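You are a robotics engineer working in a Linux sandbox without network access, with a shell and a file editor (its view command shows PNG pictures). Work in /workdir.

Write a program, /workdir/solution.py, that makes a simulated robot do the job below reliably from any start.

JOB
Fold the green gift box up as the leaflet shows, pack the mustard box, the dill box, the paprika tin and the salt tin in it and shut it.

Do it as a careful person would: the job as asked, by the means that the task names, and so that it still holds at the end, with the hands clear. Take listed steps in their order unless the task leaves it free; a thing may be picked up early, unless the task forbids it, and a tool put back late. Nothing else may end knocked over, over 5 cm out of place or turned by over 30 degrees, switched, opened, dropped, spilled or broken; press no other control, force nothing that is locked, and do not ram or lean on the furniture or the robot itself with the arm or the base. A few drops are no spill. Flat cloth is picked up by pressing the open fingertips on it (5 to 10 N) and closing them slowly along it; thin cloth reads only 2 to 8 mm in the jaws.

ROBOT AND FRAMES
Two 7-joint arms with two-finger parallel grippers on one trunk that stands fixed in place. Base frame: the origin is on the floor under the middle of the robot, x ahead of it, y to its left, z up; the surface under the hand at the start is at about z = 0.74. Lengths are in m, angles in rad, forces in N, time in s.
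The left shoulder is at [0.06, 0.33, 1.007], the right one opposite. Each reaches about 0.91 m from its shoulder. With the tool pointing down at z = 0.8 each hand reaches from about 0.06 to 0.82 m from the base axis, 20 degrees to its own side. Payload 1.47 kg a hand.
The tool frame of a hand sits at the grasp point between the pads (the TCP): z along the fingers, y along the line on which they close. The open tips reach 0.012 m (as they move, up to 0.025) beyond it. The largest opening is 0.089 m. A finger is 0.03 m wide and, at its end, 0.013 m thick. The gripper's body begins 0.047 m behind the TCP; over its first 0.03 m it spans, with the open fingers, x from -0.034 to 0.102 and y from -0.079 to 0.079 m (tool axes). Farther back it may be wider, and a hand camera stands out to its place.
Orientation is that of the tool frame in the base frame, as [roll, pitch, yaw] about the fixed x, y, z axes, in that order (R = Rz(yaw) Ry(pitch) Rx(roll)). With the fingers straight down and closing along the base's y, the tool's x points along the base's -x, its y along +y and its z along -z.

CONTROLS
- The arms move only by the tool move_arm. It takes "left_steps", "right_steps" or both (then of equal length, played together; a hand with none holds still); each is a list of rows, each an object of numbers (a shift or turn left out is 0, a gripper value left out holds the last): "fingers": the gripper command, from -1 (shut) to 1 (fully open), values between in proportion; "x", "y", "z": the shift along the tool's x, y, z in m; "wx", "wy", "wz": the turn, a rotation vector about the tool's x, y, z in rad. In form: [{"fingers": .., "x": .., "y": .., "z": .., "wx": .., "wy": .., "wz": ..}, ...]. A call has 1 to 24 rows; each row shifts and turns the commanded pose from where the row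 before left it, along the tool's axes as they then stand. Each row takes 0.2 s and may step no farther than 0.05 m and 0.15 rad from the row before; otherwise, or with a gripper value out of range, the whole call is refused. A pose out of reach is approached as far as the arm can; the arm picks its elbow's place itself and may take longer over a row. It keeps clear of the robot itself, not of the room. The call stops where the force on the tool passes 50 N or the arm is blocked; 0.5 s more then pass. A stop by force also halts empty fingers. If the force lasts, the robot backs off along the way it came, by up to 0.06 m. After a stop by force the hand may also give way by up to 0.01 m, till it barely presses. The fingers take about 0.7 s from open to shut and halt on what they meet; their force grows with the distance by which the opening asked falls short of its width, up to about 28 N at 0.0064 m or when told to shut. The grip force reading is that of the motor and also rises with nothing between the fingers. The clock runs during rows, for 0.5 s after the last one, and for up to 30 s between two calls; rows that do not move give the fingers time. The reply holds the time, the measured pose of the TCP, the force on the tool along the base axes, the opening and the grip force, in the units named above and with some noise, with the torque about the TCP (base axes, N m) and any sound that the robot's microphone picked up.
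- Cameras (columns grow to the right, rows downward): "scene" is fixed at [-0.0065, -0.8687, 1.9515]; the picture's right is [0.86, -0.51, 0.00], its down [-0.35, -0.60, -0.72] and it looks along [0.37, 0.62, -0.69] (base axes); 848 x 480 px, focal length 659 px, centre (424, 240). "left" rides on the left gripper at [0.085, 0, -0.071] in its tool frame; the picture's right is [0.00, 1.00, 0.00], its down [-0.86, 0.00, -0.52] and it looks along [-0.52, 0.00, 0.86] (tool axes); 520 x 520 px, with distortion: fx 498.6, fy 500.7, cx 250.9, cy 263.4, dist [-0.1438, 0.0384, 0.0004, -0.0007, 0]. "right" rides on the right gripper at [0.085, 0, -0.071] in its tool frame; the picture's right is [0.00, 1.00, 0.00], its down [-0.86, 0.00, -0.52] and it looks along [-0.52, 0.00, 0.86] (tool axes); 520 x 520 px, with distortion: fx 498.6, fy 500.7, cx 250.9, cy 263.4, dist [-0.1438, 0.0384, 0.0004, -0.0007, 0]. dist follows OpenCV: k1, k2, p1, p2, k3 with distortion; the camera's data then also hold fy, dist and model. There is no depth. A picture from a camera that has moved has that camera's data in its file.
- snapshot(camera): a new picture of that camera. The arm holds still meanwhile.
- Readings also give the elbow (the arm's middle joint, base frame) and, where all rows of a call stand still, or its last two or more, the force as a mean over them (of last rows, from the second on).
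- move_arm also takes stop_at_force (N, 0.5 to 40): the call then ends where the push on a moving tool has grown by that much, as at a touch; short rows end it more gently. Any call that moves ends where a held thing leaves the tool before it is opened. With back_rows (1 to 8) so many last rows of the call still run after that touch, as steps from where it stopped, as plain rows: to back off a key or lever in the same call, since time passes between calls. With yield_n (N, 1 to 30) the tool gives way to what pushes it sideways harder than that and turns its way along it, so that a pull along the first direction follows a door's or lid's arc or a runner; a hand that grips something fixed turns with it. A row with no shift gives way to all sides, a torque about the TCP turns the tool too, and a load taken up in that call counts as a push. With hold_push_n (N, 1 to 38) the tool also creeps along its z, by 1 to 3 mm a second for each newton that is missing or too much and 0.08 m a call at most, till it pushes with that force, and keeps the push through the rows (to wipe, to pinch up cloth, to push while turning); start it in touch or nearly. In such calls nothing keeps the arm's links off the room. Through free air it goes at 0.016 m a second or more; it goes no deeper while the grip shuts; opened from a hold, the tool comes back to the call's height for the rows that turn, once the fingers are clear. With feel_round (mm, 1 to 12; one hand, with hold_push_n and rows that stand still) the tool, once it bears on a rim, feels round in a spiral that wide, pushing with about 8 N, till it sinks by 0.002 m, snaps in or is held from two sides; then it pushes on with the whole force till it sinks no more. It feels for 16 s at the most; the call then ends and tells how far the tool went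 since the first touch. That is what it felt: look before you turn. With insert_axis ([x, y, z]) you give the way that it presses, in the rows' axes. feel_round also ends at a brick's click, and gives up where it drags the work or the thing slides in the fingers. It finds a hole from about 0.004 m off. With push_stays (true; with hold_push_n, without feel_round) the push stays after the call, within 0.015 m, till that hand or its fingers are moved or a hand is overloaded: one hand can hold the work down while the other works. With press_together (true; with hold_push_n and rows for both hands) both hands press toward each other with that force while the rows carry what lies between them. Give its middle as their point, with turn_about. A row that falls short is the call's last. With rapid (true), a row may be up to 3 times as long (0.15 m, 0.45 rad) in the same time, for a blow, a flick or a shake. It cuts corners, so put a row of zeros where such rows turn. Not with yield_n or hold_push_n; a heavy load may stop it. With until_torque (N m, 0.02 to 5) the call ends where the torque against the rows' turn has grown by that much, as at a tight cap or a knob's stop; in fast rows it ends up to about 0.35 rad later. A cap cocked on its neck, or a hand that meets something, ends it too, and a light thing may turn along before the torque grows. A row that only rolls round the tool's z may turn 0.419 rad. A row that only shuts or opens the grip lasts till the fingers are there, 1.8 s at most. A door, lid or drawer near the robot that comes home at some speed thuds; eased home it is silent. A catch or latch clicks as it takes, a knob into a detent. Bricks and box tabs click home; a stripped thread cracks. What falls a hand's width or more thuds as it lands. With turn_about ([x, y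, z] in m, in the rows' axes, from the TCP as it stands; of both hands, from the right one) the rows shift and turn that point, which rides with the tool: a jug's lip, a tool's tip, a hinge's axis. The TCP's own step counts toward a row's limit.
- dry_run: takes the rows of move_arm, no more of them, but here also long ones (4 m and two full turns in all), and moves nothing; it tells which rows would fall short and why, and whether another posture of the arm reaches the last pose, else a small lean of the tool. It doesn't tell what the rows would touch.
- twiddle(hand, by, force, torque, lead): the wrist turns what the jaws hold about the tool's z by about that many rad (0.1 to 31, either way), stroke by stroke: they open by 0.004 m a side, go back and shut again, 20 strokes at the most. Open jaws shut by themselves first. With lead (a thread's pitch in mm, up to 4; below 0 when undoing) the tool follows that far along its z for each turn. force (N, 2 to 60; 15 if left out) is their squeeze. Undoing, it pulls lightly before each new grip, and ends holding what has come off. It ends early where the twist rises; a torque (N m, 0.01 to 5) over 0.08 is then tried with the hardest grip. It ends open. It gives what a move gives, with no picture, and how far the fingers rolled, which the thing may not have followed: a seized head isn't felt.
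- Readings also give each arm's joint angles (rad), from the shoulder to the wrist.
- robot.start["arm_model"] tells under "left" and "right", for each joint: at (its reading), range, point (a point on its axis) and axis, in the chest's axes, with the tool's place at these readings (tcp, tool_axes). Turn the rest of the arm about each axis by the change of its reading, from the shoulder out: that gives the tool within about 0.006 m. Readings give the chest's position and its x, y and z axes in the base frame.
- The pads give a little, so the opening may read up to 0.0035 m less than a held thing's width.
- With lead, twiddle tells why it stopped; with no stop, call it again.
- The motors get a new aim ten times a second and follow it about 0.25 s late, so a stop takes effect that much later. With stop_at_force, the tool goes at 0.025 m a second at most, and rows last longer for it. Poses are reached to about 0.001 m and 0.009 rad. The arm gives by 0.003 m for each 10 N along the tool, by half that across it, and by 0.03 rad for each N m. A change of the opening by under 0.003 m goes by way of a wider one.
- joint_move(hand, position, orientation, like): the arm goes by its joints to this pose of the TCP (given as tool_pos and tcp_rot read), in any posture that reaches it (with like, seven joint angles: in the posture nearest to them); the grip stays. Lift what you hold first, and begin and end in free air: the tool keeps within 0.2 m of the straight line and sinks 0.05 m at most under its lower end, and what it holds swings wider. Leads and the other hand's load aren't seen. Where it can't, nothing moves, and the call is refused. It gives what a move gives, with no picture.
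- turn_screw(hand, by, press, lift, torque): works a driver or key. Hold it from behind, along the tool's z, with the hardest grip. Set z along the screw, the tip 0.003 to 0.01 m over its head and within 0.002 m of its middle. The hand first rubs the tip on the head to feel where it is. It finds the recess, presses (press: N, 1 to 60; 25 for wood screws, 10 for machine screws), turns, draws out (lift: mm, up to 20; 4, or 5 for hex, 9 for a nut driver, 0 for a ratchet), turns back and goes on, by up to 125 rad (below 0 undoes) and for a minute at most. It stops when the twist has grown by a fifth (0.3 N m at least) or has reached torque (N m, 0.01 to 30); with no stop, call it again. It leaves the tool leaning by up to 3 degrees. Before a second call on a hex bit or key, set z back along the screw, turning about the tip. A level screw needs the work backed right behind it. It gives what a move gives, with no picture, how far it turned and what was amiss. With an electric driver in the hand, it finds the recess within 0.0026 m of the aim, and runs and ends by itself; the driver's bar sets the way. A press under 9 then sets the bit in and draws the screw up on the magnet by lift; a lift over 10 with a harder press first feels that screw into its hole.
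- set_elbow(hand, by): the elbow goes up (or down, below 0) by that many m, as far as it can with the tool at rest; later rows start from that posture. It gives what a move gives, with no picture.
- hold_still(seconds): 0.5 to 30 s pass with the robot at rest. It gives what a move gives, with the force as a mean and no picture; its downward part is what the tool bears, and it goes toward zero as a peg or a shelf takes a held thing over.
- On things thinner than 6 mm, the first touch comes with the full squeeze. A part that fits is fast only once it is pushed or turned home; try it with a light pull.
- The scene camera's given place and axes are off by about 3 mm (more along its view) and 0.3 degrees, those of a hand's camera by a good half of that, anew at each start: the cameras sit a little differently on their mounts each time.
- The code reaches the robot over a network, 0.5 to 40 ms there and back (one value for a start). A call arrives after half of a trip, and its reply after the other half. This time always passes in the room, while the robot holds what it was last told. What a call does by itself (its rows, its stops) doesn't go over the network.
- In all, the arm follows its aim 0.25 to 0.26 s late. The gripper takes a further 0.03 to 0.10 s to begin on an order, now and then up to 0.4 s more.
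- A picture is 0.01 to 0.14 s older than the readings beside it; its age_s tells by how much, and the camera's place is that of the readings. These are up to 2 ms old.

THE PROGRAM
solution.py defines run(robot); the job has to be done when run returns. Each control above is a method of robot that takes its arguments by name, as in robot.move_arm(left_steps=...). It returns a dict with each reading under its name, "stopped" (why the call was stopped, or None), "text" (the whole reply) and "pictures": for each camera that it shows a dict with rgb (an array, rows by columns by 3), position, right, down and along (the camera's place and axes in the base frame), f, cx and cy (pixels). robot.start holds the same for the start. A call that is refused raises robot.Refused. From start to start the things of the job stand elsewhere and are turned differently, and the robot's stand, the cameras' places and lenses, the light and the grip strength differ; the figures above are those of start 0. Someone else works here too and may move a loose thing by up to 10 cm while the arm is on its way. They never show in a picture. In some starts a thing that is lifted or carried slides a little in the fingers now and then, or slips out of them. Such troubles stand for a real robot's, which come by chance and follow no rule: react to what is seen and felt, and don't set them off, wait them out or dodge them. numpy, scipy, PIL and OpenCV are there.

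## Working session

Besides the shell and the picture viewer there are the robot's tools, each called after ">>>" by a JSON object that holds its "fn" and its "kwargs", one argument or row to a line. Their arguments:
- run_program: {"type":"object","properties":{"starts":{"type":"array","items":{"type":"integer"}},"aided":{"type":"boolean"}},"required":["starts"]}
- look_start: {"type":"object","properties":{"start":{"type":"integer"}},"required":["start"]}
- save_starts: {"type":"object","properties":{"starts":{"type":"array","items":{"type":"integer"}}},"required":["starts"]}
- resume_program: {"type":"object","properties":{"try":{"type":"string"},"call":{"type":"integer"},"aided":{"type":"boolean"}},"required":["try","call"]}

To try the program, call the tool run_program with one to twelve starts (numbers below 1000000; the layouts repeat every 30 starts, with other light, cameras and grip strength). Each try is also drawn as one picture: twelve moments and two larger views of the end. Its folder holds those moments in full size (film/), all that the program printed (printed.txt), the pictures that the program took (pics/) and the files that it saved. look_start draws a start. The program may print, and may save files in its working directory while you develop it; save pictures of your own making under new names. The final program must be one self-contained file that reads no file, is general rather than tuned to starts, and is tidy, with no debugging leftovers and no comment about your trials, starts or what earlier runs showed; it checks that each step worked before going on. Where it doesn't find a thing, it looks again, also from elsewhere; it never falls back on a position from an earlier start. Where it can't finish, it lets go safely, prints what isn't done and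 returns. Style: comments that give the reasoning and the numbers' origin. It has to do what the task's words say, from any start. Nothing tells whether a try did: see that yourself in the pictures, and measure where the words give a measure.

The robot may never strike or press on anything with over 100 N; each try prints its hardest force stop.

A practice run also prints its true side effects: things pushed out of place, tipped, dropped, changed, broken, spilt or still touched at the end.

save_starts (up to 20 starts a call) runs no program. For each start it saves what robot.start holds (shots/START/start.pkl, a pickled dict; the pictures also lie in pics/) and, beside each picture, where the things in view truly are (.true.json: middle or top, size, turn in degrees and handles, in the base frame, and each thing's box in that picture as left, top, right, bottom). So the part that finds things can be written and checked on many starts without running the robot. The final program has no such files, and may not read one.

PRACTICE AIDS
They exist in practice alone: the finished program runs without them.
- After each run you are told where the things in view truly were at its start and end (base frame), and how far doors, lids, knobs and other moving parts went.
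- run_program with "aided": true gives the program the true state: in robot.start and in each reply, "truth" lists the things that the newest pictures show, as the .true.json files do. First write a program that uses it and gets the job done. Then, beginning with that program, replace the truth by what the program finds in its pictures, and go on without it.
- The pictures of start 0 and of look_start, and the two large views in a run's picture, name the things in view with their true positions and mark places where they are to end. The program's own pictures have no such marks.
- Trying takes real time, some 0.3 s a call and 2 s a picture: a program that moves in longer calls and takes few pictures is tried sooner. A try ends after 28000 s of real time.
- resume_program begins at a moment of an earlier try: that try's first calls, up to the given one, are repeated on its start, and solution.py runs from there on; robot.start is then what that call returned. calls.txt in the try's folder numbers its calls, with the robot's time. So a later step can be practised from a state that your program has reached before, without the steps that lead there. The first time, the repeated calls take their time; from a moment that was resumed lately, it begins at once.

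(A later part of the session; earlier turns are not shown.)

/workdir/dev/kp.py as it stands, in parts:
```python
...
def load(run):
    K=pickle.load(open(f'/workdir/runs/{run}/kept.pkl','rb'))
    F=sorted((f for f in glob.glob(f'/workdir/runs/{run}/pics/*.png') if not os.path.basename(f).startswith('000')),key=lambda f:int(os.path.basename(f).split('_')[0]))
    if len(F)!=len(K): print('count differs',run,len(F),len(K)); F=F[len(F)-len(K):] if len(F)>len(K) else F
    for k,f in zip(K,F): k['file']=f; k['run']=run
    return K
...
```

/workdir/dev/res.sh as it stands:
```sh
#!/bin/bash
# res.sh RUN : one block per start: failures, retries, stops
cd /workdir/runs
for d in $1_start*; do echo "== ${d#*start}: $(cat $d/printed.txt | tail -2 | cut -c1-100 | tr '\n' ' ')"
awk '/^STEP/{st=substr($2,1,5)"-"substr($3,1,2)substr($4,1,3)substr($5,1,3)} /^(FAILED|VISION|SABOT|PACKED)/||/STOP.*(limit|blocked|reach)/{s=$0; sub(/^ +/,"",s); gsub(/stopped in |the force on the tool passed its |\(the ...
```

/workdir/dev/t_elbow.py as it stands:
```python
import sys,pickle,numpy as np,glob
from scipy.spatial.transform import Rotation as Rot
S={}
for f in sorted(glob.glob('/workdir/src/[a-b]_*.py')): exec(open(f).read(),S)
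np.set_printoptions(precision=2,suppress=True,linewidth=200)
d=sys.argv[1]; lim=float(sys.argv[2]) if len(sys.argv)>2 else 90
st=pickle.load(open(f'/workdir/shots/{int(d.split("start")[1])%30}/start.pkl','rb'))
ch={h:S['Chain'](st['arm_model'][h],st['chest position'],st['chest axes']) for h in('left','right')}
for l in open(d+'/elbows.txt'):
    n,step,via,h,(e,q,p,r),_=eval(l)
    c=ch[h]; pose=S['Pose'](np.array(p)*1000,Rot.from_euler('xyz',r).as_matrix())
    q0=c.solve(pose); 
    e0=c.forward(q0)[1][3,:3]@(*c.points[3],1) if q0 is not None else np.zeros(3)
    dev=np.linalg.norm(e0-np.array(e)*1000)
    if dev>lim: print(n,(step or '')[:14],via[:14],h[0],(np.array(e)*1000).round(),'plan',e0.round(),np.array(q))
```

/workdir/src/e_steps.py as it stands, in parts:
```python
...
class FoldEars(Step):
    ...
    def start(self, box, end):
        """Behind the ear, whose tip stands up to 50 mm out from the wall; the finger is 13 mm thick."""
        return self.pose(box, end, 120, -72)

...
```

>>> {"fn": "run_program", "kwargs": {
  "starts": [19,13,4,23,24,26,28],
  "aided": true
}}

```text
start 19: the program ran to its end; ended at 866 s after 423 calls; force stops 0; side effects: none; picture: runs/046_start19/film.png
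truly, at the start (base frame, m): green gift box middle [0.498, 0.256, 0.741], turned -104.0 degrees; mustard box middle [0.616, -0.198, 0.753], turned -45.0 degrees; green gift box inside top [0.502, 0.255, 0.743], turned -104.0 degrees; dill box middle [0.639, -0.338, 0.753], turned -45.0 degrees; paprika tin middle [0.696, -0.288, 0.753], turned -54.0 degrees; salt tin middle [0.559, -0.249, 0.753], turned -54.0 degrees; green gift box right outer wall middle [0.467, 0.131, 0.741], turned to -0.0 degrees (shut 90.0, open 0.0); green gift box right front ear middle [0.386, 0.161, 0.741], turned to -0.0 degrees (shut 90.0, open 0.0); green gift box front wall middle [0.414, 0.277, 0.741], turned to 0.0 degrees (shut 90.0, open 0.0); green gift box right wall top middle [0.458, 0.098, 0.741], turned to 0.0 degrees (shut 90.0, open 0.0); green gift box right back ear middle [0.552, 0.119, 0.741], turned to 0.0 degrees (shut 90.0, open 0.0); green gift box back wall middle [0.583, 0.235, 0.741], turned to -0.0 degrees (shut 90.0, open 0.0); green gift box right inner wall middle [0.45, 0.066, 0.741], turned to 0.0 degrees (shut 90.0, open 0.0); seasoning tray middle [0.628, -0.268, 0.746], turned -48.0 degrees; green gift box left outer wall middle [0.53, 0.381, 0.741], turned to -0.0 degrees (shut 90.0, open 0.0); green gift box left front ear middle [0.444, 0.393, 0.741], turned to -0.0 degrees (shut 90.0, open 0.0)
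truly, at the end (base frame, m): green gift box middle [0.484, 0.141, 0.741], turned -92.0 degrees; green gift box left wall top middle [0.487, 0.236, 0.803], turned to 83.0 degrees (shut 90.0, open 0.0); green gift box left outer wall middle [0.487, 0.239, 0.772], turned to 89.6 degrees (shut 90.0, open 0.0); green gift box left inner wall middle [0.487, 0.232, 0.773], turned to 96.3 degrees (shut 90.0, open 0.0); green gift box left lid wing middle [0.487, 0.223, 0.779], turned to 102.9 degrees (shut 90.0, open 0.0); green gift box lid middle [0.484, 0.141, 0.801], turned to 90.6 degrees (shut 90.0, open 0.0); green gift box front wall middle [0.427, 0.143, 0.772], turned to 89.1 degrees (shut 90.0, open 0.0); green gift box tuck flap middle [0.43, 0.143, 0.772], turned to 89.0 degrees (shut 90.0, open 0.0); red napkin middle [0.566, -0.696, 0.762]; seasoning tray middle [0.628, -0.268, 0.746], turned -48.0 degrees; green gift box back wall middle [0.54, 0.139, 0.772], turned to 91.3 degrees (shut 90.0, open 0.0)
truly, parts that move: green gift box right outer wall turns from 90 (shut) to 0 (open) degrees: -0 at the start, -0 to 90.4 on the way, 89.6 at the end; green gift box right front ear turns from 90 (shut) to 0 (open) degrees: -0 at the start, -49.2 to 153.8 on the way, 89.5 at the end; green gift box front wall turns from 90 (shut) to 0 (open) degrees: 0 at the start, 0 to 151.8 on the way, 89.1 at the end; green gift box right wall top turns from 90 (shut) to 0 (open) degrees: 0 at the start, 0 to 80.3 on the way, 80.1 at the end; green gift box right back ear turns from 90 (shut) to 0 (open) degrees: 0 at the start, -78.7 to 153.7 on the way, 89.5 at the end; green gift box back wall turns from 90 (shut) to 0 (open) degrees: -0 at the start, -0 to 162.4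 on the way, 91.3 at the end; green gift box right inner wall turns from 90 (shut) to 0 (open) degrees: 0 at the start, 0 to 110.5 on the way, 99.2 at the end; green gift box left outer wall turns from 90 (shut) to 0 (open) degrees: -0 at the start, -2.7 to 90.4 on the way, 89.6 at the end
The box is folded, packed and shut.

start 13: the program ran to its end; ended at 784 s after 370 calls; force stops 0; side effects: none; picture: runs/046_start13/film.png
truly, at the start (base frame, m): green gift box middle [0.576, 0.347, 0.741], turned -111.0 degrees; mustard box middle [0.523, -0.257, 0.753], turned 98.0 degrees; green gift box inside top [0.579, 0.345, 0.743], turned -111.0 degrees; dill box middle [0.59, -0.132, 0.753], turned 98.0 degrees; paprika tin middle [0.514, -0.138, 0.753], turned 89.0 degrees; salt tin middle [0.599, -0.251, 0.753], turned 89.0 degrees; seasoning tray middle [0.557, -0.195, 0.746], turned 95.0 degrees; green gift box right front ear middle [0.453, 0.264, 0.741], turned to -0.0 degrees (shut 90.0, open 0.0); green gift box right inner wall middle [0.507, 0.163, 0.741], turned to 0.0 degrees (shut 90.0, open 0.0); green gift box right wall top middle [0.518, 0.194, 0.741], turned to 0.0 degrees (shut 90.0, open 0.0); green gift box right outer wall middle [0.53, 0.226, 0.741], turned to -0.0 degrees (shut 90.0, open 0.0); green gift box right back ear middle [0.614, 0.204, 0.741], turned to 0.0 degrees (shut 90.0, open 0.0); green gift box front wall middle [0.494, 0.377, 0.741], turned to 0.0 degrees (shut 90.0, open 0.0); green gift box back wall middle [0.657, 0.316, 0.741], turned to -0.0 degrees (shut 90.0, open 0.0); green gift box right lid wing middle [0.699, 0.183, 0.741], turned to 0.0 degrees (shut 90.0, open 0.0); green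 gift box left front ear middle [0.537, 0.489, 0.741], turned to -0.0 degrees (shut 90.0, open 0.0)
truly, at the end (base frame, m): green gift box middle [0.486, 0.138, 0.741], turned -91.0 degrees; green gift box left wall top middle [0.488, 0.233, 0.803], turned to 82.3 degrees (shut 90.0, open 0.0); green gift box left outer wall middle [0.488, 0.237, 0.772], turned to 89.6 degrees (shut 90.0, open 0.0); green gift box left inner wall middle [0.488, 0.23, 0.773], turned to 97.0 degrees (shut 90.0, open 0.0); green gift box left lid wing middle [0.489, 0.22, 0.778], turned to 102.8 degrees (shut 90.0, open 0.0); red napkin middle [0.566, -0.647, 0.762]; green gift box lid middle [0.487, 0.138, 0.8], turned to 91.2 degrees (shut 90.0, open 0.0); green gift box front wall middle [0.429, 0.139, 0.772], turned to 89.1 degrees (shut 90.0, open 0.0); green gift box tuck flap middle [0.432, 0.139, 0.771], turned to 88.4 degrees (shut 90.0, open 0.0); seasoning tray middle [0.557, -0.195, 0.746], turned 95.0 degrees; green gift box back wall middle [0.542, 0.137, 0.772], turned to 91.3 degrees (shut 90.0, open 0.0)
truly, parts that move: green gift box right front ear turns from 90 (shut) to 0 (open) degrees: -0 at the start, -27.6 to 154 on the way, 89.5 at the end; green gift box right inner wall turns from 90 (shut) to 0 (open) degrees: 0 at the start, 0 to 109.7 on the way, 99.5 at the end; green gift box right wall top turns from 90 (shut) to 0 (open) degrees: 0 at the start, 0 to 85.9 on the way, 79.7 at the end; green gift box right outer wall turns from 90 (shut) to 0 (open) degrees: -0 at the start, -0 to 90.4 on the way, 89.6 at the end; green gift box right back ear turns from 90 (shut) to 0 (open) degrees: 0 at the start, -78.7 to 154.4 on the way, 89.5 at the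 end; green gift box front wall turns from 90 (shut) to 0 (open) degrees: 0 at the start, 0 to 146.3 on the way, 89.1 at the end; green gift box back wall turns from 90 (shut) to 0 (open) degrees: -0 at the start, -0 to 162.5 on the way, 91.3 at the end; green gift box right lid wing turns from 90 (shut) to 0 (open) degrees: 0 at the start, 0 to 172 on the way, 103.3 at the end
The box is folded, packed and shut.

start 4: the program ran to its end; ended at 769 s after 366 calls; force stops 0; side effects: none; picture: runs/046_start4/film.png
truly, at the start (base frame, m): green gift box middle [0.563, -0.05, 0.741], turned 47.0 degrees; mustard box middle [0.688, -0.418, 0.753], turned -125.0 degrees; green gift box inside top [0.56, -0.048, 0.743], turned 47.0 degrees; dill box middle [0.554, -0.465, 0.753], turned -125.0 degrees; paprika tin middle [0.613, -0.512, 0.753], turned -134.0 degrees; salt tin middle [0.628, -0.371, 0.753], turned -134.0 degrees; green gift box back wall middle [0.499, 0.009, 0.741], turned to -0.0 degrees (shut 90.0, open 0.0); green gift box lid middle [0.436, 0.067, 0.741], turned to -0.0 degrees (shut 90.0, open 0.0); green gift box right back ear middle [0.581, 0.096, 0.741], turned to 0.0 degrees (shut 90.0, open 0.0); green gift box right lid wing middle [0.51, 0.148, 0.741], turned to 0.0 degrees (shut 90.0, open 0.0); green gift box left back ear middle [0.419, -0.08, 0.741], turned to 0.0 degrees (shut 90.0, open 0.0); green gift box left lid wing middle [0.361, -0.013, 0.741], turned to 0.0 degrees (shut 90.0, open 0.0); green gift box right outer wall middle [0.65, 0.045, 0.741], turned to -0.0 degrees (shut 90.0, open 0.0); seasoning tray middle [0.621, -0.441, 0.746], turned -128.0 degrees; green gift box tuck flap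 middle [0.376, 0.122, 0.741], turned to -0.0 degrees (shut 90.0, open 0.0); green gift box left outer wall middle [0.475, -0.145, 0.741], turned to -0.0 degrees (shut 90.0, open 0.0)
truly, at the end (base frame, m): green gift box middle [0.482, 0.139, 0.741], turned -91.0 degrees; green gift box left wall top middle [0.483, 0.234, 0.803], turned to 83.5 degrees (shut 90.0, open 0.0); green gift box left outer wall middle [0.483, 0.238, 0.772], turned to 89.6 degrees (shut 90.0, open 0.0); green gift box left inner wall middle [0.483, 0.231, 0.773], turned to 95.7 degrees (shut 90.0, open 0.0); green gift box left lid wing middle [0.483, 0.221, 0.78], turned to 103.0 degrees (shut 90.0, open 0.0); seasoning tray middle [0.621, -0.441, 0.746], turned -128.0 degrees; green gift box lid middle [0.482, 0.139, 0.801], turned to 89.9 degrees (shut 90.0, open 0.0); green gift box tuck flap middle [0.428, 0.14, 0.773], turned to 89.8 degrees (shut 90.0, open 0.0); green gift box front wall middle [0.425, 0.14, 0.772], turned to 89.1 degrees (shut 90.0, open 0.0); green gift box back wall middle [0.538, 0.139, 0.772], turned to 91.3 degrees (shut 90.0, open 0.0)
truly, parts that move: green gift box back wall turns from 90 (shut) to 0 (open) degrees: -0 at the start, -0 to 162.4 on the way, 91.3 at the end; green gift box lid turns from 90 (shut) to 0 (open) degrees: -0 at the start, -71.7 to 89.9 on the way, 89.9 at the end; green gift box right back ear turns from 90 (shut) to 0 (open) degrees: 0 at the start, -78.6 to 153 on the way, 89.5 at the end; green gift box right lid wing turns from 90 (shut) to 0 (open) degrees: 0 at the start, 0 to 172 on the way, 103.2 at the end; green gift box left back ear turns from 90 (shut) to 0 (open) degrees: 0 at the start, -78.6 to 153.3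 on the way, 89.5 at the end; green gift box left lid wing turns from 90 (shut) to 0 (open) degrees: 0 at the start, 0 to 172 on the way, 103 at the end; green gift box right outer wall turns from 90 (shut) to 0 (open) degrees: -0 at the start, -0 to 90.4 on the way, 89.6 at the end; green gift box tuck flap turns from 90 (shut) to 0 (open) degrees: -0 at the start, -6.6 to 112.2 on the way, 89.8 at the end
The box is folded, packed and shut.

start 23: the program ran to its end; ended at 765 s after 370 calls; force stops 1, the hardest at 50 N; side effects: none; picture: runs/046_start23/film.png
truly, at the start (base frame, m): green gift box middle [0.554, 0.26, 0.741], turned -87.0 degrees; mustard box middle [0.66, -0.277, 0.753], turned 76.0 degrees; green gift box inside top [0.558, 0.26, 0.743], turned -87.0 degrees; dill box middle [0.768, -0.184, 0.753], turned 76.0 degrees; paprika tin middle [0.695, -0.162, 0.753], turned 67.0 degrees; salt tin middle [0.733, -0.299, 0.753], turned 67.0 degrees; green gift box right front ear middle [0.476, 0.135, 0.741], turned to -0.0 degrees (shut 90.0, open 0.0); green gift box right outer wall middle [0.562, 0.131, 0.741], turned to -0.0 degrees (shut 90.0, open 0.0); green gift box right wall top middle [0.564, 0.097, 0.741], turned to 0.0 degrees (shut 90.0, open 0.0); green gift box front wall middle [0.467, 0.254, 0.741], turned to 0.0 degrees (shut 90.0, open 0.0); green gift box right inner wall middle [0.566, 0.064, 0.741], turned to 0.0 degrees (shut 90.0, open 0.0); green gift box right back ear middle [0.647, 0.145, 0.741], turned to 0.0 degrees (shut 90.0, open 0.0); green gift box back wall middle [0.641, 0.265, 0.741], turned to -0.0 degrees (shut 90.0, open 0.0); green gift box left front ear middle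 [0.461, 0.374, 0.741], turned to -0.0 degrees (shut 90.0, open 0.0); green gift box left outer wall middle [0.546, 0.388, 0.741], turned to -0.0 degrees (shut 90.0, open 0.0); green gift box right lid wing middle [0.733, 0.161, 0.741], turned to 0.0 degrees (shut 90.0, open 0.0)
truly, at the end (base frame, m): green gift box middle [0.534, 0.14, 0.741], turned -91.0 degrees; green gift box left wall top middle [0.536, 0.236, 0.803], turned to 83.9 degrees (shut 90.0, open 0.0); green gift box left front ear middle [0.503, 0.236, 0.772], turned to 89.5 degrees (shut 90.0, open 0.0); green gift box left outer wall middle [0.536, 0.239, 0.772], turned to 89.6 degrees (shut 90.0, open 0.0); green gift box left inner wall middle [0.536, 0.232, 0.773], turned to 95.4 degrees (shut 90.0, open 0.0); green gift box left lid wing middle [0.536, 0.222, 0.779], turned to 102.9 degrees (shut 90.0, open 0.0); green gift box front wall middle [0.476, 0.141, 0.772], turned to 86.6 degrees (shut 90.0, open 0.0); green gift box tuck flap middle [0.48, 0.141, 0.773], turned to 89.4 degrees (shut 90.0, open 0.0); green gift box lid middle [0.535, 0.14, 0.801], turned to 90.0 degrees (shut 90.0, open 0.0); red napkin middle [0.616, -0.646, 0.762]
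truly, parts that move: green gift box right front ear turns from 90 (shut) to 0 (open) degrees: -0 at the start, -29.8 to 154 on the way, 89.5 at the end; green gift box right outer wall turns from 90 (shut) to 0 (open) degrees: -0 at the start, -0 to 90.4 on the way, 89.6 at the end; green gift box right wall top turns from 90 (shut) to 0 (open) degrees: 0 at the start, 0 to 99.2 on the way, 81.4 at the end; green gift box front wall turns from 90 (shut) to 0 (open) degrees: 0 at the start, 0 to 147.5 on the way, 86.6 at the end; green gift box right inner wall turns from 90 (shut) to 0 (open) degrees: 0 at the start, 0 to 109.7 on the way, 97.8 at the end; green gift box right back ear turns from 90 (shut) to 0 (open) degrees: 0 at the start, -78.8 to 155 on the way, 89.5 at the end; green gift box back wall turns from 90 (shut) to 0 (open) degrees: -0 at the start, -0 to 162.8 on the way, 91.3 at the end; green gift box left front ear turns from 90 (shut) to 0 (open) degrees: -0 at the start, -29.8 to 152.8 on the way, 89.5 at the end
The box is folded, packed and shut.

start 24: the program ran to its end; ended at 785 s after 365 calls; force stops 1, the hardest at 50 N; side effects: none; picture: runs/046_start24/film.png
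truly, at the start (base frame, m): green gift box middle [0.534, 0.258, 0.741], turned -84.0 degrees; mustard box middle [0.62, -0.336, 0.753], turned 115.0 degrees; green gift box inside top [0.538, 0.258, 0.743], turned -84.0 degrees; dill box middle [0.646, -0.196, 0.753], turned 115.0 degrees; paprika tin middle [0.575, -0.224, 0.753], turned 106.0 degrees; salt tin middle [0.69, -0.308, 0.753], turned 106.0 degrees; green gift box right outer wall middle [0.546, 0.129, 0.741], turned to -0.0 degrees (shut 90.0, open 0.0); green gift box right back ear middle [0.631, 0.147, 0.741], turned to 0.0 degrees (shut 90.0, open 0.0); green gift box back wall middle [0.62, 0.266, 0.741], turned to -0.0 degrees (shut 90.0, open 0.0); green gift box right wall top middle [0.549, 0.096, 0.741], turned to 0.0 degrees (shut 90.0, open 0.0); green gift box right front ear middle [0.46, 0.13, 0.741], turned to -0.0 degrees (shut 90.0, open 0.0); green gift box front wall middle [0.447, 0.249, 0.741], turned to 0.0 degrees (shut 90.0, open 0.0); green gift box right inner wall middle [0.553, 0.063, 0.741], turned to 0.0 degrees (shut 90.0, open 0.0); green gift box right lid wing middle [0.717, 0.165, 0.741], turned to 0.0 degrees (shut 90.0, open 0.0); green gift box lid middle [0.705, 0.274, 0.741], turned to -0.0 degrees (shut 90.0, open 0.0); green gift box left outer wall middle [0.521, 0.386, 0.741], turned to -0.0 degrees (shut 90.0, open 0.0)
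truly, at the end (base frame, m): green gift box middle [0.488, 0.143, 0.741], turned -92.0 degrees; green gift box left wall top middle [0.491, 0.238, 0.803], turned to 83.1 degrees (shut 90.0, open 0.0); green gift box left outer wall middle [0.491, 0.241, 0.772], turned to 89.6 degrees (shut 90.0, open 0.0); green gift box left inner wall middle [0.491, 0.234, 0.773], turned to 96.1 degrees (shut 90.0, open 0.0); green gift box left lid wing middle [0.491, 0.225, 0.779], turned to 103.0 degrees (shut 90.0, open 0.0); green gift box lid middle [0.488, 0.143, 0.801], turned to 90.7 degrees (shut 90.0, open 0.0); green gift box front wall middle [0.431, 0.144, 0.772], turned to 89.1 degrees (shut 90.0, open 0.0); green gift box tuck flap middle [0.434, 0.144, 0.772], turned to 88.9 degrees (shut 90.0, open 0.0); seasoning tray middle [0.633, -0.266, 0.746], turned 112.0 degrees; green gift box back wall middle [0.544, 0.141, 0.772], turned to 91.3 degrees (shut 90.0, open 0.0)
truly, parts that move: green gift box right outer wall turns from 90 (shut) to 0 (open) degrees: -0 at the start, -0 to 90.4 on the way, 89.6 at the end; green gift box right back ear turns from 90 (shut) to 0 (open) degrees: 0 at the start, -76.3 to 90.1 on the way, 89.5 at the end; green gift box back wall turns from 90 (shut) to 0 (open) degrees: -0 at the start, -0 to 161.7 on the way, 91.3 at the end; green gift box right wall top turns from 90 (shut) to 0 (open) degrees: 0 at the start, 0 to 99.3 on the way, 82.7 at the end; green gift box right front ear turns from 90 (shut) to 0 (open) degrees: -0 at the start, -27.9 to 152.2 on the way, 89.5 at the end; green gift box front wall turns from 90 (shut) to 0 (open) degrees: 0 at the start, 0 to 147 on the way, 89.1 at the end; green gift box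 right inner wall turns from 90 (shut) to 0 (open) degrees: 0 at the start, 0 to 109.5 on the way, 96.6 at the end; green gift box right lid wing turns from 90 (shut) to 0 (open) degrees: 0 at the start, 0 to 172 on the way, 103.2 at the end
The box is folded, packed and shut.

start 26: the program ran to its end; ended at 786 s after 372 calls; force stops 1, the hardest at 50 N; side effects: none; picture: runs/046_start26/film.png
truly, at the start (base frame, m): green gift box middle [0.538, 0.115, 0.741], turned 46.0 degrees; mustard box middle [0.574, -0.329, 0.753], turned 144.0 degrees; green gift box inside top [0.535, 0.118, 0.743], turned 46.0 degrees; dill box middle [0.529, -0.194, 0.753], turned 144.0 degrees; paprika tin middle [0.481, -0.253, 0.753], turned 135.0 degrees; salt tin middle [0.622, -0.27, 0.753], turned 135.0 degrees; green gift box left back ear middle [0.392, 0.09, 0.741], turned to 0.0 degrees (shut 90.0, open 0.0); green gift box back wall middle [0.475, 0.177, 0.741], turned to -0.0 degrees (shut 90.0, open 0.0); green gift box left outer wall middle [0.447, 0.023, 0.741], turned to -0.0 degrees (shut 90.0, open 0.0); green gift box left lid wing middle [0.337, 0.159, 0.741], turned to 0.0 degrees (shut 90.0, open 0.0); green gift box lid middle [0.415, 0.236, 0.741], turned to -0.0 degrees (shut 90.0, open 0.0); green gift box left wall top middle [0.423, -0.001, 0.741], turned to 0.0 degrees (shut 90.0, open 0.0); green gift box left inner wall middle [0.4, -0.024, 0.741], turned to 0.0 degrees (shut 90.0, open 0.0); green gift box left front ear middle [0.515, -0.03, 0.741], turned to -0.0 degrees (shut 90.0, open 0.0); green gift box front wall middle [0.599, 0.055, 0.741], turned to 0.0 degrees (shut 90.0, open 0.0); seasoning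 tray middle [0.551, -0.261, 0.746], turned 141.0 degrees
truly, at the end (base frame, m): green gift box middle [0.428, 0.239, 0.741], turned -76.0 degrees; green gift box left wall top middle [0.404, 0.332, 0.803], turned to 84.4 degrees (shut 90.0, open 0.0); green gift box left outer wall middle [0.404, 0.335, 0.772], turned to 89.6 degrees (shut 90.0, open 0.0); green gift box left lid wing middle [0.408, 0.319, 0.778], turned to 103.0 degrees (shut 90.0, open 0.0); green gift box left inner wall middle [0.405, 0.328, 0.773], turned to 94.9 degrees (shut 90.0, open 0.0); green gift box left front ear middle [0.372, 0.323, 0.772], turned to 89.5 degrees (shut 90.0, open 0.0); green gift box lid middle [0.428, 0.239, 0.8], turned to 91.0 degrees (shut 90.0, open 0.0); green gift box back wall middle [0.482, 0.253, 0.772], turned to 91.3 degrees (shut 90.0, open 0.0); green gift box tuck flap middle [0.375, 0.226, 0.771], turned to 88.5 degrees (shut 90.0, open 0.0); green gift box front wall middle [0.371, 0.225, 0.772], turned to 86.6 degrees (shut 90.0, open 0.0); green gift box right wall top middle [0.451, 0.147, 0.803], turned to 80.2 degrees (shut 90.0, open 0.0); seasoning tray middle [0.551, -0.261, 0.746], turned 141.0 degrees; green gift box right inner wall middle [0.45, 0.151, 0.774], turned to 99.0 degrees (shut 90.0, open 0.0); green gift box right front ear middle [0.418, 0.139, 0.772], turned to 89.5 degrees (shut 90.0, open 0.0); green gift box right outer wall middle [0.452, 0.144, 0.772], turned to 89.6 degrees (shut 90.0, open 0.0)
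truly, parts that move: green gift box left back ear turns from 90 (shut) to 0 (open) degrees: 0 at the start, -78.5 to 151.1 on the way, 89.5 at the end; green gift box back wall turns from 90 (shut) to 0 (open) degrees: -0 at the start, -0 to 162.4 on the way, 91.3 at the end; green gift box left outer wall turns from 90 (shut) to 0 (open) degrees: -0 at the start, -1.7 to 90.4 on the way, 89.6 at the end; green gift box left lid wing turns from 90 (shut) to 0 (open) degrees: 0 at the start, 0 to 172 on the way, 103 at the end; green gift box lid turns from 90 (shut) to 0 (open) degrees: -0 at the start, -72 to 91 on the way, 91 at the end; green gift box left wall top turns from 90 (shut) to 0 (open) degrees: 0 at the start, 0 to 99 on the way, 84.4 at the end; green gift box left inner wall turns from 90 (shut) to 0 (open) degrees: 0 at the start, 0 to 110.4 on the way, 94.9 at the end; green gift box left front ear turns from 90 (shut) to 0 (open) degrees: -0 at the start, -37.4 to 151.2 on the way, 89.5 at the end
The box is folded, packed and shut.

start 28: the program ran to its end; ended at 829 s after 387 calls; force stops 1, the hardest at 50 N; side effects: none; picture: runs/046_start28/film.png
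truly, at the start (base frame, m): green gift box middle [0.493, 0.157, 0.741], turned -104.0 degrees; mustard box middle [0.676, -0.317, 0.753], turned -136.0 degrees; green gift box inside top [0.497, 0.156, 0.743], turned -104.0 degrees; dill box middle [0.535, -0.338, 0.753], turned -136.0 degrees; paprika tin middle [0.585, -0.396, 0.753], turned -145.0 degrees; salt tin middle [0.626, -0.259, 0.753], turned -145.0 degrees; green gift box right front ear middle [0.382, 0.061, 0.741], turned to -0.0 degrees (shut 90.0, open 0.0); green gift box right outer wall middle [0.463, 0.032, 0.741], turned to -0.0 degrees (shut 90.0, open 0.0); green gift box right wall top middle [0.455, -0.001, 0.741], turned to 0.0 degrees (shut 90.0, open 0.0); green gift box right inner wall middle [0.447, -0.033, 0.741], turned to 0.0 degrees (shut 90.0, open 0.0); green gift box front wall middle [0.409, 0.178, 0.741], turned to 0.0 degrees (shut 90.0, open 0.0); green gift box right back ear middle [0.548, 0.021, 0.741], turned to 0.0 degrees (shut 90.0, open 0.0); green gift box back wall middle [0.578, 0.137, 0.741], turned to -0.0 degrees (shut 90.0, open 0.0); green gift box left front ear middle [0.438, 0.294, 0.741], turned to -0.0 degrees (shut 90.0, open 0.0); green gift box right lid wing middle [0.636, 0.01, 0.741], turned to 0.0 degrees (shut 90.0, open 0.0); green gift box left outer wall middle [0.523, 0.283, 0.741], turned to -0.0 degrees (shut 90.0, open 0.0)
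truly, at the end (base frame, m): green gift box middle [0.487, 0.144, 0.741], turned -91.0 degrees; green gift box left wall top middle [0.489, 0.24, 0.803], turned to 81.9 degrees (shut 90.0, open 0.0); green gift box left outer wall middle [0.489, 0.243, 0.772], turned to 89.6 degrees (shut 90.0, open 0.0); green gift box left inner wall middle [0.489, 0.236, 0.773], turned to 97.4 degrees (shut 90.0, open 0.0); green gift box left lid wing middle [0.489, 0.226, 0.778], turned to 102.9 degrees (shut 90.0, open 0.0); seasoning tray middle [0.606, -0.328, 0.746], turned -139.0 degrees; green gift box lid middle [0.487, 0.144, 0.8], turned to 91.1 degrees (shut 90.0, open 0.0); green gift box front wall middle [0.43, 0.146, 0.772], turned to 89.1 degrees (shut 90.0, open 0.0); green gift box tuck flap middle [0.433, 0.146, 0.771], turned to 88.4 degrees (shut 90.0, open 0.0); green gift box back wall middle [0.543, 0.143, 0.772], turned to 91.3 degrees (shut 90.0, open 0.0)
truly, parts that move: green gift box right front ear turns from 90 (shut) to 0 (open) degrees: -0 at the start, -48.6 to 153 on the way, 89.5 at the end; green gift box right outer wall turns from 90 (shut) to 0 (open) degrees: -0 at the start, -0 to 90.4 on the way, 89.6 at the end; green gift box right wall top turns from 90 (shut) to 0 (open) degrees: 0 at the start, -0.1 to 96.4 on the way, 82.4 at the end; green gift box right inner wall turns from 90 (shut) to 0 (open) degrees: 0 at the start, -0.1 to 109.6 on the way, 96.9 at the end; green gift box front wall turns from 90 (shut) to 0 (open) degrees: 0 at the start, 0 to 151.7 on the way, 89.1 at the end; green gift box right back ear turns from 90 (shut) to 0 (open) degrees: 0 at the start, -78.8 to 151.7 on the way, 89.5 at the end; green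 gift box back wall turns from 90 (shut) to 0 (open) degrees: -0 at the start, -0 to 162.6 on the way, 91.3 at the end; green gift box left front ear turns from 90 (shut) to 0 (open) degrees: -0 at the start, -48.6 to 151.1 on the way, 89.5 at the end
The box is folded, packed and shut.
```

```bash
cd /workdir; mkdir -p dev/src_046; cp src/*.py dev/src_046; dev/res.sh 046; for s in 19 13 4 23 24 26 28; do echo "-- $s"; python dev/t_elbow.py runs/046_start$s 150 | awk '{k=$2$3$4; if(k!=l) print; l=k}' | cut -c1-100; done; grep -h -B1 -A1 "elbow" runs/046_start19/log.txt | head; grep -c set_elbow runs/046*/calls.txt
```

```text
== 13: The box is folded, packed and shut. 
   raise-thfrowal: STOP row 12 (right hand): the arm was blocked
   bend-thlidwin: VISION-ERR None {}
== 19: The box is folded, packed and shut. 
   pack-thmusbox: FAILED the right hand was row 2 (right hand): the held thing left the tool
   pack-thmusbox: PACKED mustard box False False 198,4,9,-4,0
   pack-thsaltin: FAILED the salt tin is not in the fingers
   pack-thsaltin: PACKED salt tin False False 430,6,13,-66,0
== 23: The box is folded, packed and shut. 
   raise-thfrowal: FAILED the front wall's edge has slipped off the fingers
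   roll-thlefsid: STOP row 4 (right hand): limit at 50 N 
== 24: The box is folded, packed and shut. 
   roll-thlefsid: STOP row 4 (right hand): limit at 50 N 
== 26: The box is folded, packed and shut. 
   fold-intherig: VISION-ERR None {'lid': -39.5}
   roll-thrigsid: STOP row 2 (left hand): limit at 50 N 
   pack-thmusbox: PACKED mustard box True True -33,-1,12,180,0
== 28: The box is folded, packed and shut. 
   fold-inthelef: STOP row 20 (left hand): the arm was blocked
   fold-inthelef: STOP row 1 (left hand): the arm was blocked (forearm on something outside)
   fold-inthelef: FAILED the left hand was row 20 (left hand): the arm was blocked
   roll-thlefsid: STOP row 4 (right hand): limit at 50 N 
   pack-thsaltin: PACKED salt tin True True -35,-2,30,-125,0
== 4: The box is folded, packed and shut. 
-- 19
102 crease the bac move<travel l [-193.  354. 1162.] plan [-141.  211. 1192.] [ 0.02 -1.19 -0.36  2.
420 shut the lid move<travel l [-194.  435. 1119.] plan [-169.  245. 1177.] [ 0.28 -1.33 -0.55  3.01
-- 13
367 shut the lid move<travel l [-192.  434. 1126.] plan [-171.  251. 1178.] [ 0.28 -1.31 -0.53  3.02
-- 4
363 shut the lid move<travel l [-192.  444. 1109.] plan [-172.  249. 1175.] [ 0.32 -1.35 -0.58  3.02
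-- 23
-- 24
101 crease the bac move<travel l [-193.  358. 1167.] plan [-137.  212. 1196.] [ 0.04 -1.18 -0.38  2.
362 shut the lid move<travel l [-190.  432. 1133.] plan [-165.  253. 1186.] [ 0.29 -1.28 -0.53  3.  
-- 26
100 crease the bac move<travel l [-223.  341. 1087.] plan [-104.  129. 1154.] [-0.04 -1.46 -0.47  2.
103 fold in the le move<travel l [  38.  142. 1236.] plan [ 127.  281. 1293.] [-1.17 -0.65  1.68  2.
368 shut the lid move<travel l [-227.  330. 1086.] plan [ -55.  120. 1184.] [-0.11 -1.44 -0.63  2.93
-- 28
98 crease the bac move<travel l [-191.  354. 1162.] plan [-142.  215. 1193.] [ 0.03 -1.18 -0.36  2.8
117 fold in the le move<travel l [  78.  600. 1136.] plan [ 212.  435. 1241.] [-1.67  1.05  1.18  2.
384 shut the lid move<travel l [-194.  424. 1131.] plan [-168.  247. 1180.] [ 0.26 -1.3  -0.52  3.01
runs/046_start13/calls.txt:11
runs/046_start19/calls.txt:20
runs/046_start23/calls.txt:9
runs/046_start24/calls.txt:13
runs/046_start26/calls.txt:19
runs/046_start28/calls.txt:14
runs/046_start4/calls.txt:16
```

```bash
cd /workdir; python dev/t_elbow.py runs/046_start28 0 | awk '$1>=96 && $1<=126' | cut -c1-150; grep -v "^   TEXT heard" runs/046_start28/log.txt | awk '/^115 /{p=1} /^123 /{p=0} p' | cut -c1-170; echo;  python dev/t_elbow.py runs/046_start26 0 | awk '$1>=98 && $1<=108' | cut -c1-150; grep -h -A1 "elbow" runs/046_start28/log.txt | head -5
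```

```text
96 crease the bac move<grip l [  92.  326. 1303.] plan [  93.  325. 1303.] [ 0.25 -0.07 -0.07  2.3   0.4   0.9  -0.09]
97 crease the bac move<withdraw l [  68.  332. 1305.] plan [  68.  329. 1305.] [ 0.21 -0.15 -0.1   2.2   0.34  1.09 -0.06]
98 crease the bac move<travel l [-191.  354. 1162.] plan [-142.  215. 1193.] [ 0.03 -1.18 -0.36  2.87  0.48  0.78 -0.62]
99 crease the bac travel<go l [-165.  266. 1189.] plan [-141.  215. 1194.] [-0.3  -1.09 -0.14  2.83  0.82  0.97 -0.88]
101 fold in the le move<travel l [ 189.  307. 1274.] plan [ 160.  266. 1280.] [-0.07  0.29  0.67  2.09 -0.25  0.84  0.73]
103 fold in the le move<reach l [ 222.  307. 1255.] plan [ 187.  250. 1264.] [-0.05  0.43  0.63  2.12 -0.39  0.71  0.82]
104 fold in the le move<grip l [ 222.  307. 1255.] plan [ 187.  250. 1264.] [-0.05  0.43  0.63  2.12 -0.39  0.71  0.82]
105 fold in the le move<slide_box l [ 162.  355. 1282.] plan [ 135.  294. 1293.] [-0.69  0.25  1.11  2.48 -0.41  0.59 -1.08]
106 fold in the le move<grip l [ 161.  354. 1282.] plan [ 134.  295. 1293.] [-0.7   0.25  1.11  2.48 -0.41  0.59 -1.09]
107 fold in the le move<withdraw l [ 118.  371. 1297.] plan [  90.  316. 1303.] [-1.41  0.22  1.87  2.42 -0.29  0.8  -1.16]
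108 fold in the le move<travel l [  70.  480. 1266.] plan [ -13.  362. 1294.] [-1.73  0.65  2.45  2.07 -0.63  1.1   0.46]
109 fold in the le travel<go l [   4.  398. 1297.] plan [ -13.  362. 1294.] [-2.4   0.47  2.89  2.1  -0.18  0.96  0.14]
111 fold in the le move<travel l [ -46.  444. 1259.] plan [ -25.  301. 1291.] [-2.54  0.68  2.44  2.26 -0.42  1.45  0.08]
112 fold in the le travel<park l [ -40.  358. 1285.] plan [ -24.  301. 1291.] [-3.04  0.52  2.8   2.28 -0.17  1.36 -0.17]
113 fold in the le move<travel r [ 187. -239. 1259.] plan [ 163. -218. 1263.] [ 0.51  0.39  0.31  2.12 -0.61  0.37  0.8 ]
115 fold in the le move<reach r [ 215. -214. 1231.] plan [ 193. -191. 1234.] [ 0.58  0.55  0.22  2.03 -0.7   0.31  0.87]
116 fold in the le push<hold_down r [ 214. -210. 1233.] plan [ 194. -191. 1234.] [ 0.61  0.55  0.19  2.04 -0.73  0.27  0.92]
117 fold in the le move<travel l [  78.  600. 1136.] plan [ 212.  435. 1241.] [-1.67  1.05  1.18  2.07 -0.13  1.4  -2.02]
118 fold in the le push<hold_down r [ 214. -210. 1233.] plan [ 194. -191. 1234.] [ 0.61  0.55  0.19  2.04 -0.73  0.26  0.92]
119 fold in the le push<hold_down r [ 214. -208. 1233.] plan [ 195. -192. 1234.] [ 0.63  0.54  0.16  2.05 -0.75  0.23  0.94]
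120 fold in the le move<withdraw r [ 155. -259. 1280.] plan [ 137. -244. 1282.] [ 0.49  0.24  0.35  2.22 -0.52  0.36  0.76]
121 fold in the le move<travel r [ -34. -338. 1290.] plan [ -25. -301. 1291.] [-0.04 -0.5  -0.23  2.29 -0.11  1.34 -0.21]
122 fold in the le move<travel l [ 111.  217. 1276.] plan [  44.  324. 1304.] [-1.61 -0.51  0.98  2.06  1.16  1.57 -1.  ]
123 fold in the le travel<go l [  59.  285. 1302.] plan [  44.  324. 1304.] [-0.96 -0.27  0.52  2.09  0.92  1.3  -0.87]
125 fold in the le move<travel l [  19.  208. 1279.] plan [ -24.  301. 1291.] [-1.04 -0.58  0.55  2.28  0.3   1.38 -0.63]
126 fold in the le travel<park l [ -17.  278. 1291.] plan [ -24.  301. 1291.] [-0.5  -0.48  0.14  2.29  0.07  1.33 -0.4 ]
115 t255 move<reach:1365 r 40,-1,11 F 0,0,0 o0 H1 box 0,-1,0,0 
116 t258 push<hold_down:1365 r 40,-3,8 F 2,1,24 o0 H0 box 0,-1,0,0 
   TEXT the left forearm leant on something, up to 46 N
   TEXT hardest press of base, trunk or arm so far: 44 N
   TEXT stops so far: 1
   TEXT stopped in row 20 (left hand): the arm was blocked; the commanded pose is now the measured one
   STOP stopped in row 20 (left hand): the arm was blocked; the commanded pose is now the measured one
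117 t263 move<travel:1376 l -206,-147,76 F 0,0,1 o38 H2 box 0,-1,0,0 
   TEXT stopped in row 1 (left hand): the arm was blocked (forearm on something outside); the commanded pose is now the measured one
   STOP stopped in row 1 (left hand): the arm was blocked (forearm on something outside); the commanded pose
118 t263 push<hold_down:1376 r 39,-3,8 F -1,0,0 o0 H-0 box 0,-1,0,0 
119 t266 push<hold_down:1376 r 39,-3,8 F 1,1,19 o0 H-0 box 0,-1,0,0 
FAILED the left hand was stopped in row 20 (left hand): the arm was blocked; the commanded pose is now the measured one
120 t268 move<withdraw:0 r 69,-28,98 F 1,0,0 o0 H0 box 0,-1,0,0 
121 t272 move<travel:0 r 586,53,276 F 0,0,0 o0 H0 box 0,-1,0,0 
122 t278 move<travel:0 l -208,-1,348 F 0,-1,0 o89 H0 box 0,-1,0,0 
   TEXT left hand out of reach, approached as far as the arm can: row 1

98 crease the bac move<grip l [  42.  343. 1305.] plan [  39.  334. 1304.] [ 0.35 -0.25 -0.15  2.48  0.35  0.87 -0.02]
99 crease the bac move<withdraw l [  14.  356. 1300.] plan [  11.  336. 1301.] [ 0.31 -0.35 -0.17  2.37  0.28  1.08  0.02]
100 crease the bac move<travel l [-223.  341. 1087.] plan [-104.  129. 1154.] [-0.04 -1.46 -0.47  2.93  0.3   0.99 -0.54]
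101 crease the bac travel<go l [-138.  160. 1148.] plan [-105.  130. 1153.] [-0.72 -1.25 -0.08  2.86  0.9   1.4  -1.06]
103 fold in the le move<travel l [  38.  142. 1236.] plan [ 127.  281. 1293.] [-1.17 -0.65  1.68  2.21  0.79  1.01  0.05]
104 fold in the le travel<go l [ 106.  250. 1290.] plan [ 127.  281. 1293.] [-1.63 -0.17  2.24  2.26  0.19  0.79  0.47]
106 fold in the le move<reach l [ 112.  201. 1269.] plan [ 156.  260. 1280.] [-1.7  -0.35  2.33  2.29  0.42  0.65  0.31]
107 fold in the le move<grip l [ 112.  201. 1269.] plan [ 156.  260. 1280.] [-1.7  -0.35  2.33  2.29  0.42  0.65  0.31]
108 fold in the le move<slide_box l [ 102.  346. 1303.] plan [  87.  315. 1303.] [-1.7   0.13  2.16  2.71 -0.22  0.52 -1.45]
```

```bash
cd /workdir; python - <<'EOF'
import pickle,glob,numpy as np
st=pickle.load(open('shots/19/start.pkl','rb')); print(st['arm_model']['left']['range'])
for d in sorted(glob.glob('runs/04[56]_*')):
    L=[eval(l) for l in open(d+'/elbows.txt')]
    for h in('left','right'):
        Q=np.array([l[4][1] for l in L if l[3]==h]); E=np.array([l[4][0] for l in L if l[3]==h])
        print(d[5:],h[0],'q1',Q[:,0].min(),Q[:,0].max(),'q3',Q[:,2].min(),Q[:,2].max(),'flipped%.0f%%'%(100*np.mean(np.abs(Q[:,2])>1.57)),'q5',np.abs(Q[:,4]).max(),'q7',np.abs(Q[:,6]).max(),'ey',np.abs(E[:,1]).max())
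EOF
grep -c "out of reach" runs/04[0-6]*/log.txt | tr '\n' ' '
```

```text
[[-3.05433, 3.05433], [-2.02458, 2.05949], [-3.05433, 3.05433], [-0.05236, 3.15905], [-3.05433, 3.05433], [-1.65806, 3.10669], [-3.05433, 3.05433]]
045_start13 l q1 -0.016 2.016 q3 -2.199 -0.047 flipped14% q5 1.011 q7 2.229 ey 0.6148
045_start13 r q1 -0.133 0.822 q3 -0.368 0.342 flipped0% q5 0.733 q7 2.381 ey 0.3613
045_start19 l q1 -0.246 2.806 q3 -2.25 0.161 flipped23% q5 1.272 q7 2.763 ey 0.6303
045_start19 r q1 -0.038 0.967 q3 -0.73 0.258 flipped0% q5 1.087 q7 1.913 ey 0.4638
046_start13 l q1 -0.967 0.829 q3 -0.527 0.686 flipped0% q5 1.253 q7 2.948 ey 0.5297
046_start13 r q1 -0.166 1.161 q3 -0.496 0.588 flipped0% q5 2.243 q7 2.787 ey 0.4135
046_start19 l q1 -0.634 1.138 q3 -0.885 0.728 flipped0% q5 1.262 q7 2.925 ey 0.4567
046_start19 r q1 -0.227 0.986 q3 -0.733 0.737 flipped0% q5 1.99 q7 2.728 ey 0.4628
046_start23 l q1 -0.833 0.796 q3 -0.691 0.937 flipped0% q5 1.222 q7 2.861 ey 0.4772
046_start23 r q1 -0.353 1.171 q3 -0.527 0.487 flipped0% q5 1.918 q7 2.808 ey 0.3535
046_start24 l q1 -0.918 1.342 q3 -1.059 0.682 flipped0% q5 1.264 q7 2.965 ey 0.5227
046_start24 r q1 -0.073 1.196 q3 -0.602 0.539 flipped0% q5 2.257 q7 2.777 ey 0.4432
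046_start26 l q1 -3.037 0.93 q3 -0.707 2.847 flipped8% q5 1.534 q7 2.873 ey 0.608
046_start26 r q1 -0.175 1.152 q3 -0.613 0.567 flipped0% q5 1.77 q7 2.765 ey 0.4423
046_start28 l q1 -3.039 0.878 q3 -0.557 2.887 flipped3% q5 1.248 q7 2.838 ey 0.5998
046_start28 r q1 -0.258 1.11 q3 -0.693 0.487 flipped0% q5 2.061 q7 2.784 ey 0.4509
046_start4 l q1 -0.988 0.925 q3 -0.576 0.709 flipped0% q5 1.295 q7 2.978 ey 0.53
046_start4 r q1 -0.757 1.169 q3 -0.485 0.757 flipped0% q5 2.244 q7 2.789 ey 0.3931
runs/040_start0/log.txt:0 runs/040_start11/log.txt:0 runs/040_start16/log.txt:0 runs/040_start25/log.txt:0 runs/040_start27/log.txt:0 runs/040_start7/log.txt:0 runs/040_start8/log.txt:0 runs/040_start9/log.txt:0 runs/041_start25/log.txt:0 runs/042_start14/log.txt:0 runs/042_start15/log.txt:0 runs/042_start17/log.txt:0 runs/042_start19/log.txt:0 runs/042_start21/log.txt:0 runs/042_start22/log.txt:0 runs/042_start25/log.txt:0 runs/042_start8/log.txt:0 runs/044_start19/log.txt:0 runs/045_start13/log.txt:0 runs/045_start19/log.txt:0 runs/046_start13/log.txt:11 runs/046_start19/log.txt:20 runs/046_start23/log.txt:9 runs/046_start24/log.txt:13 runs/046_start26/log.txt:19 runs/046_start28/log.txt:14 runs/046_start4/log.txt:16 
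```

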